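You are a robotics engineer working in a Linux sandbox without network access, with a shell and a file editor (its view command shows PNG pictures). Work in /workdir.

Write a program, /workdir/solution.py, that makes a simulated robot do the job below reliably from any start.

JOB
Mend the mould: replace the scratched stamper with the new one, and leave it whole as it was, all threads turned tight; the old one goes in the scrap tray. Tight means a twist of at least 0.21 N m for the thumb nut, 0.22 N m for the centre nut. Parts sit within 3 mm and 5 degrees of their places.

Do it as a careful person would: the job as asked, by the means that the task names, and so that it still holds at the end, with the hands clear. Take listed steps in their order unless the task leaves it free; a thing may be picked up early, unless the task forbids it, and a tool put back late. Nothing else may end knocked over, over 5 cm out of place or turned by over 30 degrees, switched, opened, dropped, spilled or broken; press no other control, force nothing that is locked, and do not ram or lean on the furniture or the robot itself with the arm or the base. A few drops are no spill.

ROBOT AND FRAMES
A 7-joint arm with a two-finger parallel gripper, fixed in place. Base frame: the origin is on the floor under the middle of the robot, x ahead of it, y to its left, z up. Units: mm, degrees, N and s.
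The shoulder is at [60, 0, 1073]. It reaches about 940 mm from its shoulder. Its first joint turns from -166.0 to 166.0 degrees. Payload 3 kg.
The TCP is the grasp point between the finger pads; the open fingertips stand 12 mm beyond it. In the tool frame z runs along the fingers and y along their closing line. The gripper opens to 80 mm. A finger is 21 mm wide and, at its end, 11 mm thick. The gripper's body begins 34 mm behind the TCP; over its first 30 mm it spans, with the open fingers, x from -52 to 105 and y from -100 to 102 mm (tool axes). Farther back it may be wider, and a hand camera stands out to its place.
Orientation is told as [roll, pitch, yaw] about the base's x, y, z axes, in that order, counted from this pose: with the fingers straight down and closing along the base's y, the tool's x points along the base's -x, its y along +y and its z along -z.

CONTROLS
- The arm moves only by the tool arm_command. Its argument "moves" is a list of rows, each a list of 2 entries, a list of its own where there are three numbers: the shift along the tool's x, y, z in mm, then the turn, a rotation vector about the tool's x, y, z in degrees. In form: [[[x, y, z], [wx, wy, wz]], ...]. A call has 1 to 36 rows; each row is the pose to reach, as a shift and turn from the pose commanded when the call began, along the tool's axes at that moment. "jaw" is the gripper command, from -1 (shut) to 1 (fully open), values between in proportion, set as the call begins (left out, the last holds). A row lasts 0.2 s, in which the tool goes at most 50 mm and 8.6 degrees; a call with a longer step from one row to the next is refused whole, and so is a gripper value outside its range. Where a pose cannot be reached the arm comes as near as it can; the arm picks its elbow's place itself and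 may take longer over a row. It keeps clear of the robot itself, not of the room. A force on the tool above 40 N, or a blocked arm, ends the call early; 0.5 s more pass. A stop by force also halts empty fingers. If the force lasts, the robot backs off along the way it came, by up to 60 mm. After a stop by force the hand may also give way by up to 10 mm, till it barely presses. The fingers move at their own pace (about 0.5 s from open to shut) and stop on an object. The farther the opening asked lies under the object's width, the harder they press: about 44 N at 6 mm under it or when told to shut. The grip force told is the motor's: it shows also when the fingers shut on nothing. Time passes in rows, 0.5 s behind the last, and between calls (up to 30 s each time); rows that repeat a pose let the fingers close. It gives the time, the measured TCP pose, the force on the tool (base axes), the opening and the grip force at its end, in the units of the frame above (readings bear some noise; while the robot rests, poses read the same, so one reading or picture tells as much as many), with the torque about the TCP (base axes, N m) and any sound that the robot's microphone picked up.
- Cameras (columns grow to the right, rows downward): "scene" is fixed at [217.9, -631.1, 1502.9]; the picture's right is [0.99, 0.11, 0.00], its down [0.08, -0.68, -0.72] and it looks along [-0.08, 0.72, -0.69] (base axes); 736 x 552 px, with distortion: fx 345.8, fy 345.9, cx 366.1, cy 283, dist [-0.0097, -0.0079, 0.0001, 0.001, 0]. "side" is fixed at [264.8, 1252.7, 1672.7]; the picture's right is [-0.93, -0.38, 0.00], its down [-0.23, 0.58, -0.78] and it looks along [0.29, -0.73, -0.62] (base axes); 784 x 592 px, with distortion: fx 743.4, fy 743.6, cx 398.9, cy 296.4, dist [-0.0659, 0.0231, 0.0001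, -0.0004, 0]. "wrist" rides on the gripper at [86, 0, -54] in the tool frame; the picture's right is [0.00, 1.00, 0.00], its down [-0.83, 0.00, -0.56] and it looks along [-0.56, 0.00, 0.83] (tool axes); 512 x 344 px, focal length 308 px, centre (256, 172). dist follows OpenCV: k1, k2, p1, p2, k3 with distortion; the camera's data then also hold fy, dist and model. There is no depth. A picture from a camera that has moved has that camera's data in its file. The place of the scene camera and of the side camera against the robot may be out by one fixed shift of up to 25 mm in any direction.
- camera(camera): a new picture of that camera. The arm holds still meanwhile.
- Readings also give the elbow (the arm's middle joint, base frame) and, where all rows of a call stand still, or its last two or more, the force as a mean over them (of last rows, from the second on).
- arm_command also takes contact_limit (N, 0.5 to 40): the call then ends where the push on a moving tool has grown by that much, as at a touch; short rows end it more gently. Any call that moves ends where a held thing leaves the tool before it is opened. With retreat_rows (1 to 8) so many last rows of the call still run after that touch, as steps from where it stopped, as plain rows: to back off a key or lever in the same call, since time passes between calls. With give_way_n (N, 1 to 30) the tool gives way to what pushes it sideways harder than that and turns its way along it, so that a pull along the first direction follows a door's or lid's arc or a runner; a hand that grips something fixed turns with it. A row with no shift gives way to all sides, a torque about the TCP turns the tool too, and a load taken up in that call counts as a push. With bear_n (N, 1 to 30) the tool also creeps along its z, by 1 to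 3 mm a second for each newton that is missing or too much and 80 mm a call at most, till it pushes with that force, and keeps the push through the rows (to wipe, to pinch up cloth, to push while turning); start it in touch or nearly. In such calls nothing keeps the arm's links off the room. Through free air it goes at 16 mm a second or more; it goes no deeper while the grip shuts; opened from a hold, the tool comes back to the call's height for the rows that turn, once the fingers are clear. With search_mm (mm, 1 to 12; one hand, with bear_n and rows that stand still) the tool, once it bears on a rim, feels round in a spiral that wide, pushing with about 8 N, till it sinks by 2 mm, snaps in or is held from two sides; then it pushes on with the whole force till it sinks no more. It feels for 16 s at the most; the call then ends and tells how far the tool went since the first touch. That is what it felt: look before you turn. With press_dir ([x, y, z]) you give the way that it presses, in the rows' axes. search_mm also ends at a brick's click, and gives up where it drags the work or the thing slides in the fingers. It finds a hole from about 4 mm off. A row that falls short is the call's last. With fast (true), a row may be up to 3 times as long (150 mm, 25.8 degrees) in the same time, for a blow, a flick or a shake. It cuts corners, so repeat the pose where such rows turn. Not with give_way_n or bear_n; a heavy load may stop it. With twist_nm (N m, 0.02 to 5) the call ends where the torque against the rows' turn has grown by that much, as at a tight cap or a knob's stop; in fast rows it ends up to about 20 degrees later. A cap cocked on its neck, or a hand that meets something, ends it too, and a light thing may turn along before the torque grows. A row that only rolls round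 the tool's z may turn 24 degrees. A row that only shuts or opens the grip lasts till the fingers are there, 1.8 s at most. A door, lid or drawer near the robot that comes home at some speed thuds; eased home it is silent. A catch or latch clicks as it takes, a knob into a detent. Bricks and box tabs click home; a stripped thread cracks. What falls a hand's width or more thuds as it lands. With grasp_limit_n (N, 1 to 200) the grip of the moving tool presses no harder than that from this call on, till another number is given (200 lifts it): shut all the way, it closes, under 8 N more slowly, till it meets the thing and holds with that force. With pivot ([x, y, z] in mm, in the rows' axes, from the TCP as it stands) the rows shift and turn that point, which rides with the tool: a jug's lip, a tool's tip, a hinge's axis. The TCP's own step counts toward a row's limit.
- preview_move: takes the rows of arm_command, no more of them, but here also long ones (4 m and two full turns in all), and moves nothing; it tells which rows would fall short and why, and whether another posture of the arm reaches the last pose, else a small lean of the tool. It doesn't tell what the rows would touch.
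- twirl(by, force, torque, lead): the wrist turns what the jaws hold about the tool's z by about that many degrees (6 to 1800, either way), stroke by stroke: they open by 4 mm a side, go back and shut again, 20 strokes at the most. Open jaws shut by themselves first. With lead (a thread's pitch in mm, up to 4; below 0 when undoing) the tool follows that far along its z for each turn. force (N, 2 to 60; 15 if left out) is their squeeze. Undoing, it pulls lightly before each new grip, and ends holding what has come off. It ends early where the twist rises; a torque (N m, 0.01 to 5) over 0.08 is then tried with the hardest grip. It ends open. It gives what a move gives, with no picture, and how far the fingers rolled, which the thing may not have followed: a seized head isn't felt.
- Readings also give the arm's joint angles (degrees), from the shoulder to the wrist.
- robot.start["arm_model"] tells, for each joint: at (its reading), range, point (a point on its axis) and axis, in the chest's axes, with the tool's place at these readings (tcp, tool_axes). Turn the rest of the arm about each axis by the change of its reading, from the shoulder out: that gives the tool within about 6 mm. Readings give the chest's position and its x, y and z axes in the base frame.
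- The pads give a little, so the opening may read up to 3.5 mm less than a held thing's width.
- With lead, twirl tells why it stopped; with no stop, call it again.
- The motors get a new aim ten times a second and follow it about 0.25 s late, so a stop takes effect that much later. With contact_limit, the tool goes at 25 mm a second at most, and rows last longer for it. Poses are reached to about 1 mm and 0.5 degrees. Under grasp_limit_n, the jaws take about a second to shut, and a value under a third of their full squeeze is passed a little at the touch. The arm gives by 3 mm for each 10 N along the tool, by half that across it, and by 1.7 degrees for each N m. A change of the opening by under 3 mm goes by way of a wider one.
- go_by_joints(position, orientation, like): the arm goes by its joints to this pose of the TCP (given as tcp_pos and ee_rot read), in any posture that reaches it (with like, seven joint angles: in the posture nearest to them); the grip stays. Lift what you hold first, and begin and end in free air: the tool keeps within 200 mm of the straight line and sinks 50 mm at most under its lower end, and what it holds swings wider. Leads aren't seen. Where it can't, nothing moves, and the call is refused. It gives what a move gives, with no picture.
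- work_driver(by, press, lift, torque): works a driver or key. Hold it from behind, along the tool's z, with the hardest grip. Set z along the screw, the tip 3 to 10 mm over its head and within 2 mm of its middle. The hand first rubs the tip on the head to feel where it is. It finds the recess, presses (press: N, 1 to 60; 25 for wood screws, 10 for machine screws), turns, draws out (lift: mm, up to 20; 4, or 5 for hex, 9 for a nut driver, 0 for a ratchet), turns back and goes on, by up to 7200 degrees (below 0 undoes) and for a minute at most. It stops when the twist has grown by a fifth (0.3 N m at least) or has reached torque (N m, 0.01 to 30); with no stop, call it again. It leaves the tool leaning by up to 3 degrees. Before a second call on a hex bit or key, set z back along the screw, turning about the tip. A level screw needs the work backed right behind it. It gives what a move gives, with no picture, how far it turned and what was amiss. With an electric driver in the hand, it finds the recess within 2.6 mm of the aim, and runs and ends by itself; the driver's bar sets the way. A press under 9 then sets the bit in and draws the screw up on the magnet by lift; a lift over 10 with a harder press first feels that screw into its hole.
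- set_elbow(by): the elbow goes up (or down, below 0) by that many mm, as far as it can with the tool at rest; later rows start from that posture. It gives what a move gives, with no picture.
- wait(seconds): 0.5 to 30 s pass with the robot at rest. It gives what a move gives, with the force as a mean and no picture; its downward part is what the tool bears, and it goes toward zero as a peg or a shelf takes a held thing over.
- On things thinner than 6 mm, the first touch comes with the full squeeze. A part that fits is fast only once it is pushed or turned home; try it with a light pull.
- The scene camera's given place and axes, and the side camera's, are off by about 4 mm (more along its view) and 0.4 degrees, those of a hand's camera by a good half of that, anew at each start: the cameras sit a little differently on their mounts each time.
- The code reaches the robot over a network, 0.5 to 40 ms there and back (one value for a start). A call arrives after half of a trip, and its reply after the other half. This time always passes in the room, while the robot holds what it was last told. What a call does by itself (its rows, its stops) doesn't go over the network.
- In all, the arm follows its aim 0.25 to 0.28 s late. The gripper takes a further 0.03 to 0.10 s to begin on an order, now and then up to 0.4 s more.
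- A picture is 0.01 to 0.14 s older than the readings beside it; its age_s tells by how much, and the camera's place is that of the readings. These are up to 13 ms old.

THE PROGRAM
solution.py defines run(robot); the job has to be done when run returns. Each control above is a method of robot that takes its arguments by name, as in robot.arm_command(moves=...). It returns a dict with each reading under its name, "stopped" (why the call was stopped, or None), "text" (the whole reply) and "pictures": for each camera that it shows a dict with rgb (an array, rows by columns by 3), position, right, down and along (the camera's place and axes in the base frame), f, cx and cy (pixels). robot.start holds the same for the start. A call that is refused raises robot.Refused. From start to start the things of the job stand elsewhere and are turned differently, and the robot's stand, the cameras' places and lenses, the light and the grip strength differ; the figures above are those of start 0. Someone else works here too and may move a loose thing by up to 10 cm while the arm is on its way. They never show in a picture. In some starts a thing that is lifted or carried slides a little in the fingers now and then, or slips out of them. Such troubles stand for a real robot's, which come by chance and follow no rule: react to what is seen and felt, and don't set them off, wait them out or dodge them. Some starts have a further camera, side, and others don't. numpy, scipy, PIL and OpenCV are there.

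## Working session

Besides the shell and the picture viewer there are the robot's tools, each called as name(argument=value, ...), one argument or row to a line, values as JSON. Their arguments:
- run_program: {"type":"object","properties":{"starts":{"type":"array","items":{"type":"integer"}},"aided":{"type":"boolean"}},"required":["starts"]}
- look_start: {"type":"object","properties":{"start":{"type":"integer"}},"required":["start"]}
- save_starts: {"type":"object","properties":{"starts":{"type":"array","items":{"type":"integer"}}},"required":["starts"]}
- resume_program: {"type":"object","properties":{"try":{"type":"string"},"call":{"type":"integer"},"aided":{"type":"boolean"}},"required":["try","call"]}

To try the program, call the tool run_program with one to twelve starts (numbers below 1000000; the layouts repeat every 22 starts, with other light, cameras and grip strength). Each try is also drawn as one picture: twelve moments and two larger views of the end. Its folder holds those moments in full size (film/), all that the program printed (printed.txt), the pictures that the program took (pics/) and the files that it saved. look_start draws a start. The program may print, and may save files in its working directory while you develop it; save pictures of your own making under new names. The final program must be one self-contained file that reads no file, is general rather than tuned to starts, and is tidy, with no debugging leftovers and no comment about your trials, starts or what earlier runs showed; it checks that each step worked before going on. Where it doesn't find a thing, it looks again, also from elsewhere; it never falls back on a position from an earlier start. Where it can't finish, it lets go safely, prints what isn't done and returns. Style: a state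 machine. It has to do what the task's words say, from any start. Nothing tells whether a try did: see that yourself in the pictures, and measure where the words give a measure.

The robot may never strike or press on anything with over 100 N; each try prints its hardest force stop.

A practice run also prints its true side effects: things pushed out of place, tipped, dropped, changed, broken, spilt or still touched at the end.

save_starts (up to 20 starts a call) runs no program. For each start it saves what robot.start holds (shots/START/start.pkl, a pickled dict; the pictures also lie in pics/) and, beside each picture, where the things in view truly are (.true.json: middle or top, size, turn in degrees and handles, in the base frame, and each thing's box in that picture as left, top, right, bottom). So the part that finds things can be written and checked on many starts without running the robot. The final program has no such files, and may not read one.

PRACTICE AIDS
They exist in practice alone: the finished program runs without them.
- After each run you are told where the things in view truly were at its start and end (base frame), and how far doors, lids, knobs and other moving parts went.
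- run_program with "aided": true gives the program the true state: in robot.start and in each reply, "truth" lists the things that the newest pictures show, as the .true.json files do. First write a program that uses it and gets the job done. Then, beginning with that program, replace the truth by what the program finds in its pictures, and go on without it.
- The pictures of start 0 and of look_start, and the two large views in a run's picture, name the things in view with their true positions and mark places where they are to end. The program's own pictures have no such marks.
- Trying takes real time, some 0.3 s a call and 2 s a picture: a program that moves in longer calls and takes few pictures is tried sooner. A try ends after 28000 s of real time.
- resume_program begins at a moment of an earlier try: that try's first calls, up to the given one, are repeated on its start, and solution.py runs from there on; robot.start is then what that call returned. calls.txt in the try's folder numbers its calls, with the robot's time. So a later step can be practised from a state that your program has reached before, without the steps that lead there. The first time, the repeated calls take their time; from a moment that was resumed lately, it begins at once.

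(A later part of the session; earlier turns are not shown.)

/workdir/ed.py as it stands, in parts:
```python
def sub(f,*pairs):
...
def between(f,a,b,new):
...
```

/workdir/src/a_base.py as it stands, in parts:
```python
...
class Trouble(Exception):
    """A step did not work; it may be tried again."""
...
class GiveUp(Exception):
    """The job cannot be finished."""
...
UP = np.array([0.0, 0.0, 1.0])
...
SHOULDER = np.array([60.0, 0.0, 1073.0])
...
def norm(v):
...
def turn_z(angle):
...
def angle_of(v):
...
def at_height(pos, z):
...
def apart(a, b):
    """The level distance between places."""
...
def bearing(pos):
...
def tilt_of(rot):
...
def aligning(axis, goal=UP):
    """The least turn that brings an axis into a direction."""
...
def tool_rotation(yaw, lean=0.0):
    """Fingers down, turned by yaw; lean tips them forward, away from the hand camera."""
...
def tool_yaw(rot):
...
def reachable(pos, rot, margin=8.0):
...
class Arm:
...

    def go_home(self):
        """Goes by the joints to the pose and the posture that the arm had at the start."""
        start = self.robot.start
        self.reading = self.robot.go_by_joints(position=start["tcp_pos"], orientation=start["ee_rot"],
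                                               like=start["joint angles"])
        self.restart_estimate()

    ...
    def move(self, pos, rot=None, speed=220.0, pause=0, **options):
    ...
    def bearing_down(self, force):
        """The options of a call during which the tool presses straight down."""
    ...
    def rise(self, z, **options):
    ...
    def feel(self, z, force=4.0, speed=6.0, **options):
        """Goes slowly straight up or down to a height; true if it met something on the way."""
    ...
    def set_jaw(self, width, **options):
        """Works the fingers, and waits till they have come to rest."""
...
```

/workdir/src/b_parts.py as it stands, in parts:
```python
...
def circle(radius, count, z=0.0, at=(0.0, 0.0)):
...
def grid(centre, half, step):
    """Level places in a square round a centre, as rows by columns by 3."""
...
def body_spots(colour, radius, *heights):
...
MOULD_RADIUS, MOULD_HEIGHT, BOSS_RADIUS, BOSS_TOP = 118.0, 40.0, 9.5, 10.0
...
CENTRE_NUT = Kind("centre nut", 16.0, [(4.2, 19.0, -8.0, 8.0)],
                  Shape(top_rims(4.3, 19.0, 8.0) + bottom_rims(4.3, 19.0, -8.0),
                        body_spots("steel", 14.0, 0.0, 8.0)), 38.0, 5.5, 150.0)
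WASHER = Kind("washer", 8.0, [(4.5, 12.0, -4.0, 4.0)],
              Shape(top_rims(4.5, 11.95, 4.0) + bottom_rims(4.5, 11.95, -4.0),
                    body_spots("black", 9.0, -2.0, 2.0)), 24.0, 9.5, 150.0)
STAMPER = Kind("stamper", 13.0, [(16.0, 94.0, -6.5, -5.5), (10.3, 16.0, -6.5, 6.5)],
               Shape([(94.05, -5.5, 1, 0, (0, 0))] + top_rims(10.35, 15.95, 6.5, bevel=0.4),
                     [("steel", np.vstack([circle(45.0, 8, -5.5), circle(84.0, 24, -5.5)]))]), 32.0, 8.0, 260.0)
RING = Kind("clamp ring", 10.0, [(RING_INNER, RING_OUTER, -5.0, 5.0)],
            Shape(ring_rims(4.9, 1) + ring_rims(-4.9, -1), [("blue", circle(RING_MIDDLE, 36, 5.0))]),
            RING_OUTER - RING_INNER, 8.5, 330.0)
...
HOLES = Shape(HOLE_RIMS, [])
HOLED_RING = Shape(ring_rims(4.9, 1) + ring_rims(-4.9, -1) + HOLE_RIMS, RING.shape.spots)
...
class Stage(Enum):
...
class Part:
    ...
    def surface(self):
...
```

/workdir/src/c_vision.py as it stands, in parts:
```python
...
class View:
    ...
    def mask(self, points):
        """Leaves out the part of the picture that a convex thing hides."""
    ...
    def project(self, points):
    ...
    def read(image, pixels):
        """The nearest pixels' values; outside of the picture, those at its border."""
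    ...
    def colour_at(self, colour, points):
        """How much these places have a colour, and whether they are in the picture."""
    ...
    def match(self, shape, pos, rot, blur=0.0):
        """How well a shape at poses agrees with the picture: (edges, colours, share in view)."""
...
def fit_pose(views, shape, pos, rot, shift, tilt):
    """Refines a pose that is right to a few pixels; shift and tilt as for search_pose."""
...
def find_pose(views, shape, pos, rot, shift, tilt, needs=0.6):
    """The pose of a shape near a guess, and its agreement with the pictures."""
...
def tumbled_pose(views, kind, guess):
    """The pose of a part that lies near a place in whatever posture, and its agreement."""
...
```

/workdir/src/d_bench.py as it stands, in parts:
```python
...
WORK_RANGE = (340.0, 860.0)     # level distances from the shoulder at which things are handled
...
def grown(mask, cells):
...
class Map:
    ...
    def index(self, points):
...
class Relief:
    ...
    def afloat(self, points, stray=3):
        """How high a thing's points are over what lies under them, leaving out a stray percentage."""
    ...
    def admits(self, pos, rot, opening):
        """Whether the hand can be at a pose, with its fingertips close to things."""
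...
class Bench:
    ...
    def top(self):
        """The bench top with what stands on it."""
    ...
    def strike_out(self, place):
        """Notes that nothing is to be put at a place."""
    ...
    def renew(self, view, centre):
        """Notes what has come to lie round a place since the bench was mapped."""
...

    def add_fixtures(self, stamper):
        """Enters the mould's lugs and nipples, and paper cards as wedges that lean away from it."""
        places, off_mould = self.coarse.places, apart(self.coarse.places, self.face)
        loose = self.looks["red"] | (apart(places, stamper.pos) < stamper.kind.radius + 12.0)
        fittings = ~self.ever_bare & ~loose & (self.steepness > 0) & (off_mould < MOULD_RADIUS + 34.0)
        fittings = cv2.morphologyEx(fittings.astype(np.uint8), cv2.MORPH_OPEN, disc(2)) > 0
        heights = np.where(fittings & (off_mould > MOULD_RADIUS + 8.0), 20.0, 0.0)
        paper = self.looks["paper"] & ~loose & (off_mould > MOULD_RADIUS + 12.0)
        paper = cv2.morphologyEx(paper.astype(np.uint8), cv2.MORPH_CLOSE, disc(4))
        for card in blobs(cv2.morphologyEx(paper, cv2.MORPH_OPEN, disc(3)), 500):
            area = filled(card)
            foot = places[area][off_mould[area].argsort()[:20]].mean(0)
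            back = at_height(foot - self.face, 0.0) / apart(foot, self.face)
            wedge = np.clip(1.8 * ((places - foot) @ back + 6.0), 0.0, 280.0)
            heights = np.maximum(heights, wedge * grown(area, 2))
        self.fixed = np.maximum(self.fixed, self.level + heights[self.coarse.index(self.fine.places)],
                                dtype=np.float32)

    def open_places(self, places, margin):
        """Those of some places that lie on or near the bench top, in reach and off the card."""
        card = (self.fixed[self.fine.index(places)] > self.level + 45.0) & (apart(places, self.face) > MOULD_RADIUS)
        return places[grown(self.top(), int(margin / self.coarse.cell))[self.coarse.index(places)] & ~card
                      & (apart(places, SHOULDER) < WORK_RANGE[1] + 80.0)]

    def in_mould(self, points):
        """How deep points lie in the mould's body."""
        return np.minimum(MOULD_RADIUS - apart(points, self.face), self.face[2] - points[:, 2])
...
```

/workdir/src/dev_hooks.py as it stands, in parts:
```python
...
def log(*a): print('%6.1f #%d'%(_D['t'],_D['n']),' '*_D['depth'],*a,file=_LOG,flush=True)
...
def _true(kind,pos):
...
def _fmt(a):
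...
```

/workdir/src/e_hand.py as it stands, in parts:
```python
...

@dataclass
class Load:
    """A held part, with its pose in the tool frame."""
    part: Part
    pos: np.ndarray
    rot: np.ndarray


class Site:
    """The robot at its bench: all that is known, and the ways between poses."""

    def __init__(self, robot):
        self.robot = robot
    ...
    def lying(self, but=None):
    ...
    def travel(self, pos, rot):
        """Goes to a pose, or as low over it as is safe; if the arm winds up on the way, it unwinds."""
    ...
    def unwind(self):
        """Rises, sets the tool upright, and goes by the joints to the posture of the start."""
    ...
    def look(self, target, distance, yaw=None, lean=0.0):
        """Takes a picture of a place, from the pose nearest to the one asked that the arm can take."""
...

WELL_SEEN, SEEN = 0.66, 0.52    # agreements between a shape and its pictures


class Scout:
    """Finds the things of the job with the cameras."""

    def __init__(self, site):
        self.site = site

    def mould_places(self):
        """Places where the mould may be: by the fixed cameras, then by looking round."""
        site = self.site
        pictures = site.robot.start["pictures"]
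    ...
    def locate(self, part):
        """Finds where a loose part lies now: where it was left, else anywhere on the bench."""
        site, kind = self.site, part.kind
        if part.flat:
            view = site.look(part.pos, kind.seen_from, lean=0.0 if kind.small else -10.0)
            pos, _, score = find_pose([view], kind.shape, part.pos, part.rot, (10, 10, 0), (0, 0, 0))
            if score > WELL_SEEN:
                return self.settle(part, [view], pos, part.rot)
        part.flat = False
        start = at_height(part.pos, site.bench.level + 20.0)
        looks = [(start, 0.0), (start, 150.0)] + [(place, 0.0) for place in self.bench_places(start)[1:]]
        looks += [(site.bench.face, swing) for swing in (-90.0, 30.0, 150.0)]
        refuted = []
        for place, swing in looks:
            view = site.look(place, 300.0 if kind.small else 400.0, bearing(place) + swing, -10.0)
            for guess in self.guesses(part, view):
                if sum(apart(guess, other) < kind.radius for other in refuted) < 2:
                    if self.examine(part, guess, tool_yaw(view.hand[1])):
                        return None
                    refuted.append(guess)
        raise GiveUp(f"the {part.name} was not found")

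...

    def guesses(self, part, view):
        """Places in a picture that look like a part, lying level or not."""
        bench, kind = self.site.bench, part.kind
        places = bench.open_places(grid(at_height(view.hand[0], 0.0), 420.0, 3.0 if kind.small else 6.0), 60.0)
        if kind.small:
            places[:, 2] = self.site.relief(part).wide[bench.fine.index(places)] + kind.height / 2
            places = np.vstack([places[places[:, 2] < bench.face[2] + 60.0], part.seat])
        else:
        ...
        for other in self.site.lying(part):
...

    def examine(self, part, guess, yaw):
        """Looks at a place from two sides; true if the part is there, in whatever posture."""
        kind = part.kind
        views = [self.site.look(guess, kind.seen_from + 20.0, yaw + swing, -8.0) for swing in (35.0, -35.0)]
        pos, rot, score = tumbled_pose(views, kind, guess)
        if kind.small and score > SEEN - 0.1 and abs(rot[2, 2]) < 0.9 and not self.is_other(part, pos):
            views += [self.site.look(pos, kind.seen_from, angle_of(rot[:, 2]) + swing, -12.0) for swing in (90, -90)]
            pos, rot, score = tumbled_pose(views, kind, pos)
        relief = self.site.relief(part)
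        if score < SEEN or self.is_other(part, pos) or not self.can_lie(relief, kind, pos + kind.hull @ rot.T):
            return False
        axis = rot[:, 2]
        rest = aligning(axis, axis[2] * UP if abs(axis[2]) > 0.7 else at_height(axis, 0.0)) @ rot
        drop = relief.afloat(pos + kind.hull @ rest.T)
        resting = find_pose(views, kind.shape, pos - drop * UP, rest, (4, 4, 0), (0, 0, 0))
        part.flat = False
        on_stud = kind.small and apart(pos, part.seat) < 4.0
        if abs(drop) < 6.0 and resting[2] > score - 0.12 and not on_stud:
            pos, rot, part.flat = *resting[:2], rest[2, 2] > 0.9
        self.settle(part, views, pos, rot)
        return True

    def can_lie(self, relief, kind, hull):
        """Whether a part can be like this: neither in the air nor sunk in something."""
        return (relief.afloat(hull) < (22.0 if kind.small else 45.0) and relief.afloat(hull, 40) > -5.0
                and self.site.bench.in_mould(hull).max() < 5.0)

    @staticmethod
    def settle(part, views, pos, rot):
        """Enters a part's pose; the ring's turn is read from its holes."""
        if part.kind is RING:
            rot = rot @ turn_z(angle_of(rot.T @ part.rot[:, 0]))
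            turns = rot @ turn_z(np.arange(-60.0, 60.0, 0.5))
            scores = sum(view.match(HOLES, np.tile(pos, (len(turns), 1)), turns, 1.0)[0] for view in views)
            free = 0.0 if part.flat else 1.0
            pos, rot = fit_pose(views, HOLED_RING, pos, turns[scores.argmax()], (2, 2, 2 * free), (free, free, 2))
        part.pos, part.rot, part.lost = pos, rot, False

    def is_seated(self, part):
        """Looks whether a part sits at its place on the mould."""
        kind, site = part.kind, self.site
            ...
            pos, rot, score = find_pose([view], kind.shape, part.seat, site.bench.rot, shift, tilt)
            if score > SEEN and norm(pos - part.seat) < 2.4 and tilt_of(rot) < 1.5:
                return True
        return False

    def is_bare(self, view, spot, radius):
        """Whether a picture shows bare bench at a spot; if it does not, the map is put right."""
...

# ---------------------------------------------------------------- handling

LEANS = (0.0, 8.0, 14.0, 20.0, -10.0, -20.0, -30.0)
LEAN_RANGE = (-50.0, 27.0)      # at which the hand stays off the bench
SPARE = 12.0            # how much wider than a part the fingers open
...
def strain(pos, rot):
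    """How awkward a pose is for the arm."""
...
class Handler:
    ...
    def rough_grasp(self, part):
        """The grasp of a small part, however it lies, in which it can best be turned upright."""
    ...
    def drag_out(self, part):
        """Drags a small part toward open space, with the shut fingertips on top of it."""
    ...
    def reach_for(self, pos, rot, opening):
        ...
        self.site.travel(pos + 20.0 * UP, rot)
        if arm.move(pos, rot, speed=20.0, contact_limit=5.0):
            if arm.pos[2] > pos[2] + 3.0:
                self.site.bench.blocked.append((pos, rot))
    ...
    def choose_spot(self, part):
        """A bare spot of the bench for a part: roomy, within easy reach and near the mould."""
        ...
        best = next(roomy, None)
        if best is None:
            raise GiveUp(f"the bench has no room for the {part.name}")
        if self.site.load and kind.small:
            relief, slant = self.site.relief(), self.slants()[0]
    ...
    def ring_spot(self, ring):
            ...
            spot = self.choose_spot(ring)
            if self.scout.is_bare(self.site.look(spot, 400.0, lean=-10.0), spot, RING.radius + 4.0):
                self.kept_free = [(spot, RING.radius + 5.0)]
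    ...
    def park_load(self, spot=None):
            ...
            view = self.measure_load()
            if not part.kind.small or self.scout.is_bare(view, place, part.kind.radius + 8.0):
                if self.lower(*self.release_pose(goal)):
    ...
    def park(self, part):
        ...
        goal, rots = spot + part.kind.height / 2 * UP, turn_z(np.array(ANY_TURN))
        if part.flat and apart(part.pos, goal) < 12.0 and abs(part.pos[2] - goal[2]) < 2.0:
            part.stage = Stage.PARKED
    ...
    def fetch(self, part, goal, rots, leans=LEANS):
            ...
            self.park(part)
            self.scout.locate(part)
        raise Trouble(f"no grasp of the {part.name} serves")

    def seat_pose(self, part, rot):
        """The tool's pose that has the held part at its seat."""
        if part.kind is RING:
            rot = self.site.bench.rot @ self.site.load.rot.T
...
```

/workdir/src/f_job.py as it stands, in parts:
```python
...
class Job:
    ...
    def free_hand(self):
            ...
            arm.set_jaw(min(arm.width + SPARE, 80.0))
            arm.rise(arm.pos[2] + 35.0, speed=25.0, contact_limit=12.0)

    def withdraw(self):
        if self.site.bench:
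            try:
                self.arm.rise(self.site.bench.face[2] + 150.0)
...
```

View /tmp/a.png

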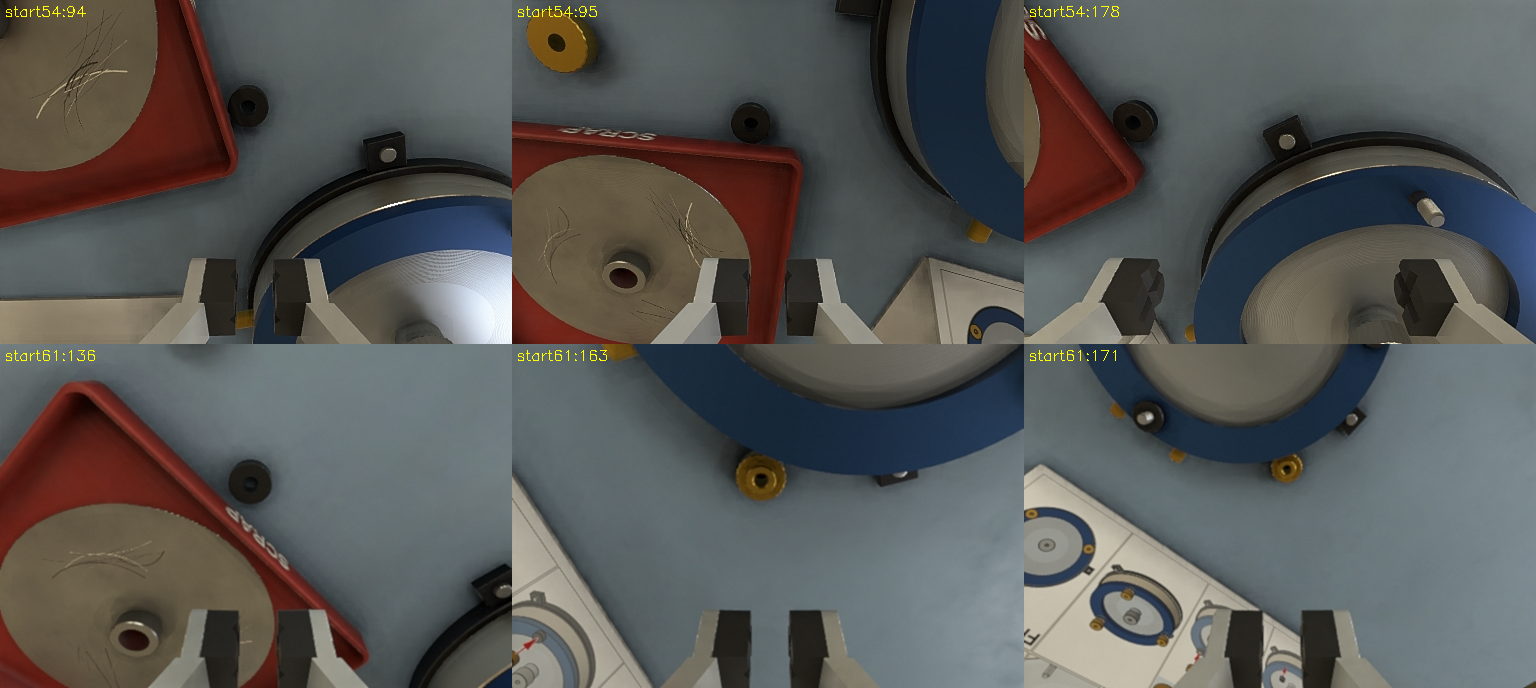

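```bash
cd /workdir; grep -B14 '!! fit_ring Trouble' runs/029_start61/log.txt | sed 's/  */ /g' | cut -c1-150; echo; grep -B16 -A2 'passed its limit' runs/029_start65/log.txt | grep -v 'fit \[' | sed 's/  */ /g' | cut -c1-260 | head -24; echo; grep -B8 -A6 'OutOfReach' runs/029_start53/log.txt | sed 's/  */ /g' | cut -c1-260|head -30
```

```text
1417.1 #855 . 3 [0. 0. 0. 0. 0. 0.] -> [498.5, 450.5, 810.9] [-1.5, -1.9, 10.0] F [0.24, -0.03, -4.81] m T [0.5, 0.08, 0.02] w 28.9 31.3 
1420.3 #856 . 12 [ 0.6 0.5 18.3 0. 0. -0. ] {'contact_limit': 4.0} -> [499.7, 450.5, 794.0] [-1.6, -2.0, 10.0] F [0.2, -1.5, -3.6] T [0.54, 0.1, 0.07]
1420.3 #856 < slide_down True 
1420.3 #856 > let_go
1421.6 #857 . 3 [0. 0. 0. 0. 0. 0.] {'jaw': 0.026249999999999885} -> [497.9, 451.4, 793.6] [-1.6, -2.0, 10.0] F [0.0, -0.31, -0.3] m T [0.01, 0.02, -0
1423.1 #858 . 5 [ -0.8 -0.7 -25. 0. 0. -0. ] {'contact_limit': 10.0} -> [496.7, 450.1, 818.7] [-1.6, -2.0, 10.0] F [-0.9, -1.7, -0.4] T [-0.06, -0.02,
1423.1 #858 > is_seated clamp ring
1425.6 #859 . 9 [ 11.2 -117.8 -214.1 0.5 11.3 -27.6] -> [501.1, 338.1, 1036.4] [0.0, 9.9, 37.2] F [0.2, 0.3, 0.0] T [0.03, 0.02, 0.02] w 40.9 0.0 
1425.6 #860 shot 127
1425.6 #860 fit [-2.9 -0.3 -0.1] tilt 0.1 score 0.88
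1428.8 #861 . 11 [-13.5 -21.7 -2. 12.2 0. -68.9] -> [524.5, 329.0, 1036.2] [-0.2, 10.2, 107.2] F [-0.5, -0.2, -0.4] T [-0.02, 0.01, -0.01] w 40.9 0.0 
1428.8 #862 shot 128
1428.8 #862 fit [-2. 1.3 -1. ] tilt 0.6 score 0.88
1428.8 #862 < is_seated False ERR [ 0.4 -1.7 -0.7] true tilt 0 yaw -90.0
1428.8 #862 !! fit_ring Trouble the clamp ring is not at its place

1082.1 #612 < guesses ([659.8 -74.4 742.8] [662.8 207.6 762.8] [ 704.8 -137.4 750.8]) 
1082.1 #612 > examine washer 1 [659.8 -74.4 742.8] -0.58
1084.3 #613 . 7 [-39.2 -57.1 134.5 5.5 -1.9 -34.6] -> [672.9, -62.3, 838.2] [0.2, 8.1, 34.2] F [0.5, -0.3, 0.3] T [0.03, 0.03, -0.03] w 12.1 0.1 
1084.3 #614 shot 79
1087.1 #615 . 11 [ 10.9 -18.5 1.6 -9.7 -0. 69.3] -> [675.3, -84.4, 837.2] [0.1, 8.1, -35.5] F [0.5, 1.0, 0.3] T [0.0, -0.02, 0.02] w 12.1 0.1 
1087.1 #616 shot 80
1087.1 #616 < examine True [658.1 -75.4 742.8] tilt 0.0 yaw 0.0 flat True ERR [ 1.1 -0.4 -1.2] true tilt 0 yaw -119.0
1087.1 #616 < locate None [658.1 -75.4 742.8] tilt 0.0 yaw 0.0 flat True ERR [ 1.1 -0.4 -1.2] true tilt 0 yaw -119.0
1087.1 #616 > fetch washer 1 [772.5 349.9 793.8] ..
1087.1 #616 > choose_grasp washer 1 [772.5 349.9 793.8] .. _
1087.1 #616 < choose_grasp ([658.1 -75.4 752.3] yaw15/0 36.0) 
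1087.1 #616 > take washer 1 [658.1 -75.4 752.3] yaw15/0 36.0
1089.1 #617 . 3 [0. 0. 0. 0. 0. 0.] {'jaw': -0.09999999999999998} -> [675.3, -84.4, 837.2] [0.1, 8.2, -35.5] F [0.05, -0.22, -0.09] m T [0.04, -0.02, -0.02] w 36.0 0.0 
1091.7 #618 . 10 [ 11.2 -3.1 60.6 3.5 -7.5 -50.5] -> [656.8, -74.5, 778.6] [-0.1, 0.2, 15.4] F [0.2, 0.4, 0.3] T [0.02, 0.0, 0.02] w 36.0 0.0 
1093.9 #619 . 7 [-0.1 -0.1 26.5 -0. -0. 0. ] {'contact_limit': 5.0} -> [657.7, -74.7, 752.2] [0.0, 0.2, 15.3] F [-0.6, 1.4, 0.0] T [0.01, -0.02, -0.01] w 36.0 0.1 stopped in row 7: the force on the tool passed its limit at 40 N (the readings are from after the
1093.9 #619 !! take Trouble the arm was stopped: stopped in row 7: the force on the tool passed its limit at 40 N (the readings are from after the stop); the commanded pose is now the measured one
1093.9 #619 > free_hand
1095.3 #620 . 3 [0. 0. 0. 0. 0. 0.] {'jaw': 0.19999999999999996} -> [657.7, -74.7, 752.2] [-0.1, 0.2, 15.3] F [0.12, -0.04, 0.04] m T [0.02, 0.01, 0.0] w 48.0 0.1 

2071.4 #1196 > tighten thumb nut 1
2071.4 #1196 > plan thumb nut 1
2071.4 #1196 < plan Strokes(lean=0.0, least=np.float64(-95.0), most=np.float64(185.0)) 
2072.9 #1197 . 10 [-153.9 -66.4 73.7 -3.8 7.3 -54.7] -> [460.9, 484.4, 876.5] [0.2, -5.9, 66.8] F [0.6, 1.0, 0.1] T [0.0, 0.03, 0.01] w 41.8 0.1 out of reach, approached as far as the arm can: row 3 (row 3: joint 1 at its end (1 is at the shoulder); short by 7
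2075.2 #1198 . 9 [ -8. 0.3 -77.1 0. 0. 0. ] -> [461.2, 485.2, 951.6] [0.2, -5.8, 66.6] F [0.6, 0.4, 0.6] T [0.0, -0.02, -0.02] w 41.8 0.1 
2076.0 #1199 . 1 [-0.1 0. -1.2 0. -0. 0. ] -> [459.7, 485.9, 953.2] [0.1, -5.9, 66.6] F [0.1, 0.4, -0.5] T [0.01, 0.0, -0.03] w 41.8 0.0 
2076.9 #1200 . 5 [ 0. 0. 0. 1. 5.8 16.2] -> [461.3, 484.1, 954.6] [0.1, -5.3, 64.0] F [0.3, 0.0, -0.8] T [-0.01, -0.01, 0.0] w 41.8 0.1 out of reach, approached as far as the arm can: row 2 (row 2: joint 1 at its end (1 is at the shoulder); short by 2.0 mm and
2082.0 #1201 . 0 go_by_joints {'position': [478.8, 73.3, 1043.2], 'orientation': [0.0, 0.0, 0.1], 'like': [9.4, -19.2, 0.5, 143.4, 0.2, 55.8, 9.7]} -> [479.4, 73.8, 1043.5] [-0.1, 0.0, 0.2] F [-0.6, -0.5, -0.1] T [0.01, -0.03, -0.01] w 41.8 0.0 
2082.0 #1201 !! tighten OutOfReach a pose was out of reach
2082.0 #1201 > free_hand
2083.3 #1202 . 3 [0. 0. 0. 0. 0. 0.] {'jaw': 0.345} -> [479.4, 73.9, 1043.5] [-0.1, 0.0, 0.2] F [-0.19, 0.09, -0.31] m T [0.0, -0.02, 0.0] w 53.9 0.1 
2085.3 #1203 . 7 [ 0. -0.1 -35. 0. -0. -0. ] {'contact_limit': 12.0} -> [477.9, 73.5, 1078.3] [-0.1, 0.0, 0.2] F [0.4, 0.8, -0.5] T [0.0, 0.03, 0.0] w 53.9 0.0 
2085.3 #1203 > tighten_thumb_nuts
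2085.3 #1203 > tighten thumb nut 1
2085.3 #1203 > plan thumb nut 1
```

```bash
cd /workdir; head -5 runs/029_start53/calls.txt | cut -c1-250; sed -n 1190,1197p runs/029_start53/calls.txt | cut -c1-250; grep -c 'out of reach' runs/02[6-9]*/log.txt | grep -v ':0'; grep -h 'go_by_joints' runs/02[6-9]*/log.txt | wc -l; grep -h '< find_mould' runs/02[6-9]*/log.txt | sed 's/.*ERR//; s/true.*//' | tr -d '[]' | awk '{x+=$1;y+=$2;z+=$3;zz+=$3*$3;n++; if($3<m)m=$3; if($3>M)M=$3} END{print x/n,y/n,z/n,sqrt(zz/n-(z/n)^2),m,M,n}'
```

```text
1 5.4 s arm_command
2 5.4 s camera
3 8.1 s arm_command
4 8.1 s camera
5 11.2 s arm_command
1190 2061.7 s arm_command
1191 2063.2 s arm_command
1192 2064.9 s arm_command
1193 2066.3 s arm_command
1194 2068.0 s arm_command
1195 2071.4 s arm_command
1196 2071.4 s camera
1197 2072.9 s arm_command
runs/029_start53/log.txt:11
1
0.170588 -0.0764706 -0.338235 0.455693 -1.2 0.9 34
```

```bash
cd /workdir; cat ed.py; cat > e.py <<'E'
from ed import *
A,B,C,D,H,J=['src/'+n for n in ('a_base.py','b_parts.py','c_vision.py','d_bench.py','e_hand.py','f_job.py')]
sub(B,'''body_spots("black", 9.0, -2.0, 2.0)), 24.0, 9.5, 150.0)''','''body_spots("black", 9.0, -2.0, 2.0)), 24.0, 10.0, 150.0)''')
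sub(A,'''    def go_home(self):''','''    def is_wound_up(self):
        """Whether the first joint has drifted far from the tool's bearing."""
        return abs(self.reading["joint angles"][0] - bearing(self.pos)) > 70.0

    def go_home(self):''')
sub(J,'''            arm.rise(arm.pos[2] + 35.0, speed=25.0, contact_limit=12.0)
''','''            arm.rise(arm.pos[2] + 35.0, speed=25.0, contact_limit=12.0)
        with suppress(*self.troubles):
            if site.bench and arm.is_wound_up():
                site.unwind()
''',
'''                self.scout.locate(part)
            if part.stage is Stage.PARKED:
                return
''','''                self.scout.locate(part)
            if part.kind is RING and self.site.bench.bears(part):
                part.stage = Stage.PARKED
            if part.stage is Stage.PARKED:
                return
''')
sub(D,'''        self.fixed = np.maximum(self.fixed, self.level + heights[self.coarse.index(self.fine.places)],
                                dtype=np.float32)
''','''        self.fixed = np.maximum(self.fixed, self.level + heights[self.coarse.index(self.fine.places)],
                                dtype=np.float32)
        self.looks["bench"] |= apart(places, stamper.pos) < stamper.kind.radius + 6.0

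    def on_card(self, places):
        return (self.fixed[self.fine.index(places)] > self.level + 35.0) & (apart(places, self.face) > MOULD_RADIUS)

    def bears(self, part):
        """Whether a part lies flat on the bench top itself."""
        return part.flat and abs(part.pos[2] - part.kind.height / 2 - self.level) < 2.0
''',
'''        card = (self.fixed[self.fine.index(places)] > self.level + 45.0) & (apart(places, self.face) > MOULD_RADIUS)
        return places[grown(self.top(), int(margin / self.coarse.cell))[self.coarse.index(places)] & ~card
                      & (apart(places, SHOULDER) < WORK_RANGE[1] + 80.0)]
''','''        return places[grown(self.top(), int(margin / self.coarse.cell))[self.coarse.index(places)]
                      & ~self.on_card(places) & (apart(places, SHOULDER) < WORK_RANGE[1] + 80.0)]
''',
'''    def add_fixtures(self, stamper):
        """Enters the mould's lugs and nipples, and paper cards as wedges that lean away from it."""''',
'''    def add_fixtures(self, stamper):
        """Enters the mould's lugs and nipples, and paper cards as wedges that lean away from it.

        The new stamper is no fixture: the bench under it counts as bare.
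        """''')
sub(H,'''WELL_SEEN, SEEN = 0.66, 0.52    # agreements between a shape and its pictures''',
'''SURE, WELL_SEEN, SEEN = 0.72, 0.66, 0.52    # agreements between a shape and its pictures''')
between(H,'''        refuted = []
''','''    def guesses(self, part, view):''','''        tried, finds = [], []
        for place, swing in looks:
            view = site.look(place, 300.0 if kind.small else 400.0, bearing(place) + swing, -10.0)
            for guess in self.guesses(part, view):
                if sum(apart(guess, other) < kind.radius for other in tried) < 2:
                    tried.append(guess)
                    if found := self.examine(part, guess, tool_yaw(view.hand[1])):
                        if found.score > (SURE if kind in (WASHER, CENTRE_NUT) else SEEN):
                            return self.settle(part, found)
                        finds.append(found)
        if not finds:
            raise GiveUp(f"the {part.name} was not found")
        self.settle(part, max(finds, key=lambda found: found.score))

    def twins_at(self, part, pos):
        """The other parts that look like a part and lie under or over a place."""
        alike = (part.kind, STAMPER) if part.kind is CENTRE_NUT else (part.kind,)
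        return [other for other in self.site.lying(part)
                if other.kind in alike and apart(other.pos, pos) < 0.7 * part.kind.radius]

    def is_other(self, part, pos):
        """Whether what is seen at a place is a twin of the part, and not the part lying on it."""
        return any(pos[2] - twin.pos[2] < (25.0 if twin.kind is part.kind and twin.stage is not Stage.PARKED
                                           else 0.6 * part.kind.height) for twin in self.twins_at(part, pos))

''')
between(H,'''    def examine(self, part, guess, yaw):''','''    def is_seated(self, part):''','''    def examine(self, part, guess, yaw):
        """Looks at a place from two sides for a part in whatever posture."""
        site, kind = self.site, part.kind
        views = [site.look(guess, kind.seen_from + 20.0, yaw + swing, -8.0) for swing in (35.0, -35.0)]
        pos, rot, score = tumbled_pose(views, kind, guess)
        if kind.small and score > SEEN - 0.1 and abs(rot[2, 2]) < 0.9 and not self.is_other(part, pos):
            views += [site.look(pos, kind.seen_from, angle_of(rot[:, 2]) + swing, -12.0) for swing in (90, -90)]
            pos, rot, score = tumbled_pose(views, kind, pos)
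        relief = site.relief(part)
        if score < SEEN or self.is_other(part, pos) or not self.can_lie(relief, kind, pos + kind.hull @ rot.T):
            return None
        axis = rot[:, 2]
        rest = aligning(axis, axis[2] * UP if abs(axis[2]) > 0.7 else at_height(axis, 0.0)) @ rot
        hull = pos + kind.hull @ rest.T
        drop = min(relief.afloat(hull), hull[:, 2].min() - site.bench.level, key=abs)
        resting = find_pose(views, kind.shape, pos - drop * UP, rest, (4, 4, 0), (0, 0, 0))
        on_stud = kind.small and apart(pos, part.seat) < 4.0
        if abs(drop) < 6.0 and resting[2] > score - 0.12 and not on_stud:
            return Sighting(views, *resting[:2], score, rest[2, 2] > 0.9)
        return Sighting(views, pos, rot, score, False)

    def can_lie(self, relief, kind, hull):
        """Whether a part can be like this: neither in the air, nor on the card, nor sunk in something."""
        bench = self.site.bench
        return (relief.afloat(hull) < (22.0 if kind.small else 45.0) and relief.afloat(hull, 40) > -5.0
                and bench.in_mould(hull).max() < 5.0 and not bench.on_card(hull.mean(0)))

    @staticmethod
    def settle(part, found):
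        """Enters a part's pose; the ring's turn is read from its holes."""
        pos, rot = found.pos, found.rot
        if part.kind is RING:
            rot = rot @ turn_z(angle_of(rot.T @ part.rot[:, 0]))
            turns = rot @ turn_z(np.arange(-60.0, 60.0, 0.5))
            scores = sum(view.match(HOLES, np.tile(pos, (len(turns), 1)), turns, 1.0)[0] for view in found.views)
            free = 0.0 if found.flat else 1.0
            pos, rot = fit_pose(found.views, HOLED_RING, pos, turns[scores.argmax()], (2, 2, 2 * free), (free, free, 2))
        part.pos, part.rot, part.flat, part.lost = pos, rot, found.flat, False

''')
sub(H,'''                return self.settle(part, [view], pos, part.rot)
''','''                return self.settle(part, Sighting([view], pos, part.rot, score, True))
''',
'''class Scout:
    """Finds the things''','''@dataclass
class Sighting:
    """A part's pose as some pictures show it."""
    views: list
    pos: np.ndarray
    rot: np.ndarray
    score: float
    flat: bool


class Scout:
    """Finds the things''',
'''        """Finds where a loose part lies now: where it was left, else anywhere on the bench."""''',
'''        """Finds where a loose part lies now: where it was left, else anywhere on the bench.

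        Other things look much like the washers and the centre nut, so for these a doubtful
        find counts only when the whole bench shows no better one.
        """''',
'''            if score > SEEN and norm(pos - part.seat) < 2.4 and tilt_of(rot) < 1.5:''',
'''            if score > SEEN and apart(pos, part.seat) < 3.5 and abs(pos[2] - part.seat[2]) < 2.4 and tilt_of(rot) < 1.5:''')
between(H,'''    def is_bare(self, view, spot, radius):''','''# ---------------------------------------------------------------- handling''','''    def is_bare(self, view, spot, part):
        """Whether a picture shows a spot bare enough for a part; if it does not, the map is put right."""
        bench, radius = self.site.bench, part.kind.radius + (8.0 if part.kind.small else 4.0)
        places = grid(spot, radius, 3.0).reshape(-1, 3)
        places = places[(apart(places, spot) < radius) & bench.top()[bench.coarse.index(places)]]
        bare, seen = self.without_parts(view).colour_at("bench", places)
        taken = places[(bare < 0.2) & (seen > 0)]
        if len(taken) < max(25, 0.2 * np.sqrt(seen.sum()) ** 1.5):
            return True
        bench.renew(self.without_parts(self.site.look(spot, 400.0, lean=-18.0)), spot)
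        bench.strike_out(taken)
        return False

    def without_parts(self, view):
        """Leaves out of a picture the loose parts, whose places are known."""
        for part in self.site.lying():
            if part.stage in (Stage.LOOSE, Stage.PARKED) and view.colour_at("bench", part.surface()[::20])[1].any():
                view.mask(part.pos + part.kind.hull @ part.rot.T)
        return view


''')
sub(H,'''lean=-10.0), spot, RING.radius + 4.0):''','''lean=-10.0), spot, ring):''',
'''self.scout.is_bare(view, place, part.kind.radius + 8.0)''','''self.scout.is_bare(view, place, part)''',
'''        if best is None:
            raise GiveUp(f"the bench has no room for the {part.name}")
''','''        if best is None and bench.taken.any():
            bench.taken[:] = False
            return self.choose_spot(part)
        if best is None:
            raise GiveUp(f"the bench has no room for the {part.name}")
''',
'''        if part.flat and apart(part.pos, goal) < 12.0 and abs(part.pos[2] - goal[2]) < 2.0:''',
'''        if self.site.bench.bears(part) and apart(part.pos, goal) < 12.0:''',
'''        if arm.move(pos, rot, speed=20.0, contact_limit=5.0):
            if arm.pos[2] > pos[2] + 3.0:''','''        if arm.move(pos + 2.5 * UP, rot, speed=20.0, contact_limit=5.0) or arm.feel(pos[2], speed=5.0):
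            if arm.pos[2] > pos[2] + 3.0:''')
E
python3 e.py; grep -n "def rough_grasp" -A48 src/e_hand.py | head -5
```

```text
def sub(f,*pairs):
    p=f'/workdir/src/{f}.py'; s=open(p).read()
    for a,b in zip(pairs[::2],pairs[1::2]):
        assert s.count(a)==1,(f,s.count(a),a)
        s=s.replace(a,b)
    open(p,'w').write(s)
def between(f,a,b,new):
    p=f'/workdir/src/{f}.py'; s=open(p).read(); assert s.count(a)==1,(f,s.count(a),a)
    i=s.index(a); j=s.index(b,i) if b else len(s); open(p,'w').write(s[:i]+new+s[j:])
376:    def rough_grasp(self, part):
377-        """The grasp of a small part, however it lies, in which it can best be turned upright."""
378-        relief, axis, options = self.site.relief(), part.rot[:, 2], []
379-        for yaw in np.r_[ANY_TURN, angle_of(axis), angle_of(-axis)]:
380-            for lean in LEANS + (26.0, -42.0):Traceback (most recent call last):
  File "/workdir/e.py", line 3, in <module>
    sub(B,'''body_spots("black", 9.0, -2.0, 2.0)), 24.0, 9.5, 150.0)''','''body_spots("black", 9.0, -2.0, 2.0)), 24.0, 10.0, 150.0)''')
    ~~~^^^^^^^^^^^^^^^^^^^^^^^^^^^^^^^^^^^^^^^^^^^^^^^^^^^^^^^^^^^^^^^^^^^^^^^^^^^^^^^^^^^^^^^^^^^^^^^^^^^^^^^^^^^^^^^^^^^^^^^^^^^^^^^^
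  File "/workdir/ed.py", line 2, in sub
    p=f'/workdir/src/{f}.py'; s=open(p).read()
                                ~~~~^^^
FileNotFoundError: [Errno 2] No such file or directory: '/workdir/src/src/b_parts.py.py'
```

```bash
cd /workdir; python3 - <<'E'
s=open('e.py').read()
s=s.replace("A,B,C,D,H,J=['src/'+n for n in ('a_base.py','b_parts.py','c_vision.py','d_bench.py','e_hand.py','f_job.py')]","A,B,C,D,H,J='a_base b_parts c_vision d_bench e_hand f_job'.split()")
s=s.replace(''' and view.colour_at("bench", part.surface()[::20])[1].any():''',':')
s+="""
sub(C,'''        hull = cv2.convexHull(np.round(self.project(points)).astype(np.int32))
        cv2.fillConvexPoly(self.clear, hull, 0.0)
        cv2.polylines(self.clear, [hull], True, 0.0, 5)
''','''        points = points[self.is_ahead(points)]
        if len(points):
            hull = cv2.convexHull(np.round(self.project(points)).astype(np.int32))
            cv2.fillConvexPoly(self.clear, hull, 0.0)
            cv2.polylines(self.clear, [hull], True, 0.0, 5)

    def is_ahead(self, points):
        return (points - self.pos) @ self.axes[:, 2] > 0.35 * norm(points - self.pos)
''')
between(H,'''    def rough_grasp(self, part):''','''    def drag_out(self, part):''','''    def rough_grasp(self, part):
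        \"\"\"The grasp of a small part, however it lies, in which it can best be turned upright.\"\"\"
        relief, axis, options = self.site.relief(), part.rot[:, 2], []
        for yaw in np.r_[np.arange(0.0, 360.0, 7.5), angle_of(axis), angle_of(-axis)]:
            for lean in LEANS + (26.0, -42.0):
                rot = tool_rotation(yaw, lean)
                askew = abs(rot[:, 1] @ axis)
                if askew < (0.2 if abs(axis[2]) > 0.9 else 0.4) and reachable(part.pos, rot, 0.0):
                    upright_at = np.degrees(np.arctan2(-rot[:, 0] @ axis, -rot[:, 2] @ axis))
                    cost = (abs(upright_at - np.clip(upright_at, *LEAN_RANGE)) + 0.2 * abs(upright_at) + 60.0 * askew
                            + strain(part.pos, rot))
                    options += [(cost + lift + 0.1 * aside ** 2, part.pos + lift * UP + aside * rot[:, 0], rot)
                                for lift in np.arange(2.0, 13.0, 1.5) for aside in (0.0, -5.0, 5.0, -8.0, 8.0)]
        options.sort(key=lambda option: option[0])
        for spare in (SPARE, 7.0):
            for _, pos, rot in options:
                if relief.admits(pos, rot, part.kind.width + spare):
                    return pos, rot, part.kind.width + spare
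        return None

''')
sub(H,'''        touches = [(at_height(part.pos, top + 6.0 * abs(rot[2, 0])) - rot @ [-5.0 * np.sign(rot[2, 0]), 0.0, 12.0], rot)
                   for rot in rots]
        touches.sort(key=lambda touch: strain(*touch) + tilt_of(touch[1]) / 5.0)
        for way in sorted(circle(45.0, 24), key=promise, reverse=True)[:8]:
            for pos, rot in touches:
                if all(relief.admits(pos + share * way - 2.0 * UP, rot, 0.0) for share in (0.0, 0.3, 0.6, 1.0)):
                    arm.set_jaw(0)
                    site.travel(pos + 20.0 * UP, rot)
                    arm.move(pos + 6.0 * UP, rot, speed=20.0, contact_limit=3.0)
                    arm.feel(pos[2] - 4.0, force=3.0, speed=4.0)
                    arm.move(arm.pos + way, speed=12.0, pause=8, **arm.bearing_down(7.0))
                    arm.rise(arm.pos[2] + 25.0, speed=20.0, contact_limit=10.0)
                    part.pos, part.flat, part.stage = part.pos + way, False, Stage.LOOSE
                    return
        raise Trouble(f"the {part.name} lies where the fingers cannot get at it")
''','''        touches = [(at_height(part.pos, top + 6.0 * abs(rot[2, 0])) - rot @ [-5.0 * np.sign(rot[2, 0]), 0.0, 12.0], rot)
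                   for rot in rots]
        touches.sort(key=lambda touch: strain(*touch) + tilt_of(touch[1]) / 5.0)
        for ahead, way in product((0.0, 0.1, 0.2), sorted(circle(45.0, 24), key=promise, reverse=True)[:8]):
            for pos, rot in touches:
                if all(relief.admits(pos + (ahead + share) * way - 2.0 * UP, rot, 0.0) for share in (0, 0.3, 0.6, 1)):
                    self.drag(pos + ahead * way, rot, way)
                    part.pos, part.flat, part.stage = part.pos + way, False, Stage.LOOSE
                    return
        raise Trouble(f"the {part.name} lies where the fingers cannot get at it")

    def drag(self, pos, rot, way):
        arm = self.arm
        arm.set_jaw(0)
        self.site.travel(pos + 20.0 * UP, rot)
        arm.move(pos + 6.0 * UP, rot, speed=20.0, contact_limit=3.0)
        arm.feel(pos[2] - 4.0, force=3.0, speed=4.0)
        arm.move(arm.pos + way, speed=12.0, pause=8, **arm.bearing_down(7.0))
        arm.rise(arm.pos[2] + 25.0, speed=20.0, contact_limit=10.0)
''',
'''        site, arm, bench = self.site, self.arm, self.site.bench
        relief, points = site.relief(part), part.surface()''','''        bench, relief, points = self.site.bench, self.site.relief(part), part.surface()''')
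sub(A,'from itertools import chain','from itertools import chain, product')
sub('dev_hooks',"if name in('locate','examine'): p=a[0];","if name=='examine': return r and f'True {r.pos} tilt {np.degrees(np.arccos(np.clip(r.rot[2,2],-1,1))):.1f} score {r.score:.2f} flat {r.flat} {_true(a[0].kind,r.pos)}' or 'False'\\n    if name=='locate': p=a[0];",
"log('<',name,_fmt(r),x or '')","log('<',name,*([] if name in('examine','locate') else [_fmt(r)]),x or '')")
"""
open('e.py','w').write(s)
E
python3 e.py && ./build.sh dev dev5.py; git status 2>/dev/null | head -2
```

```text
2244 solution.py
```

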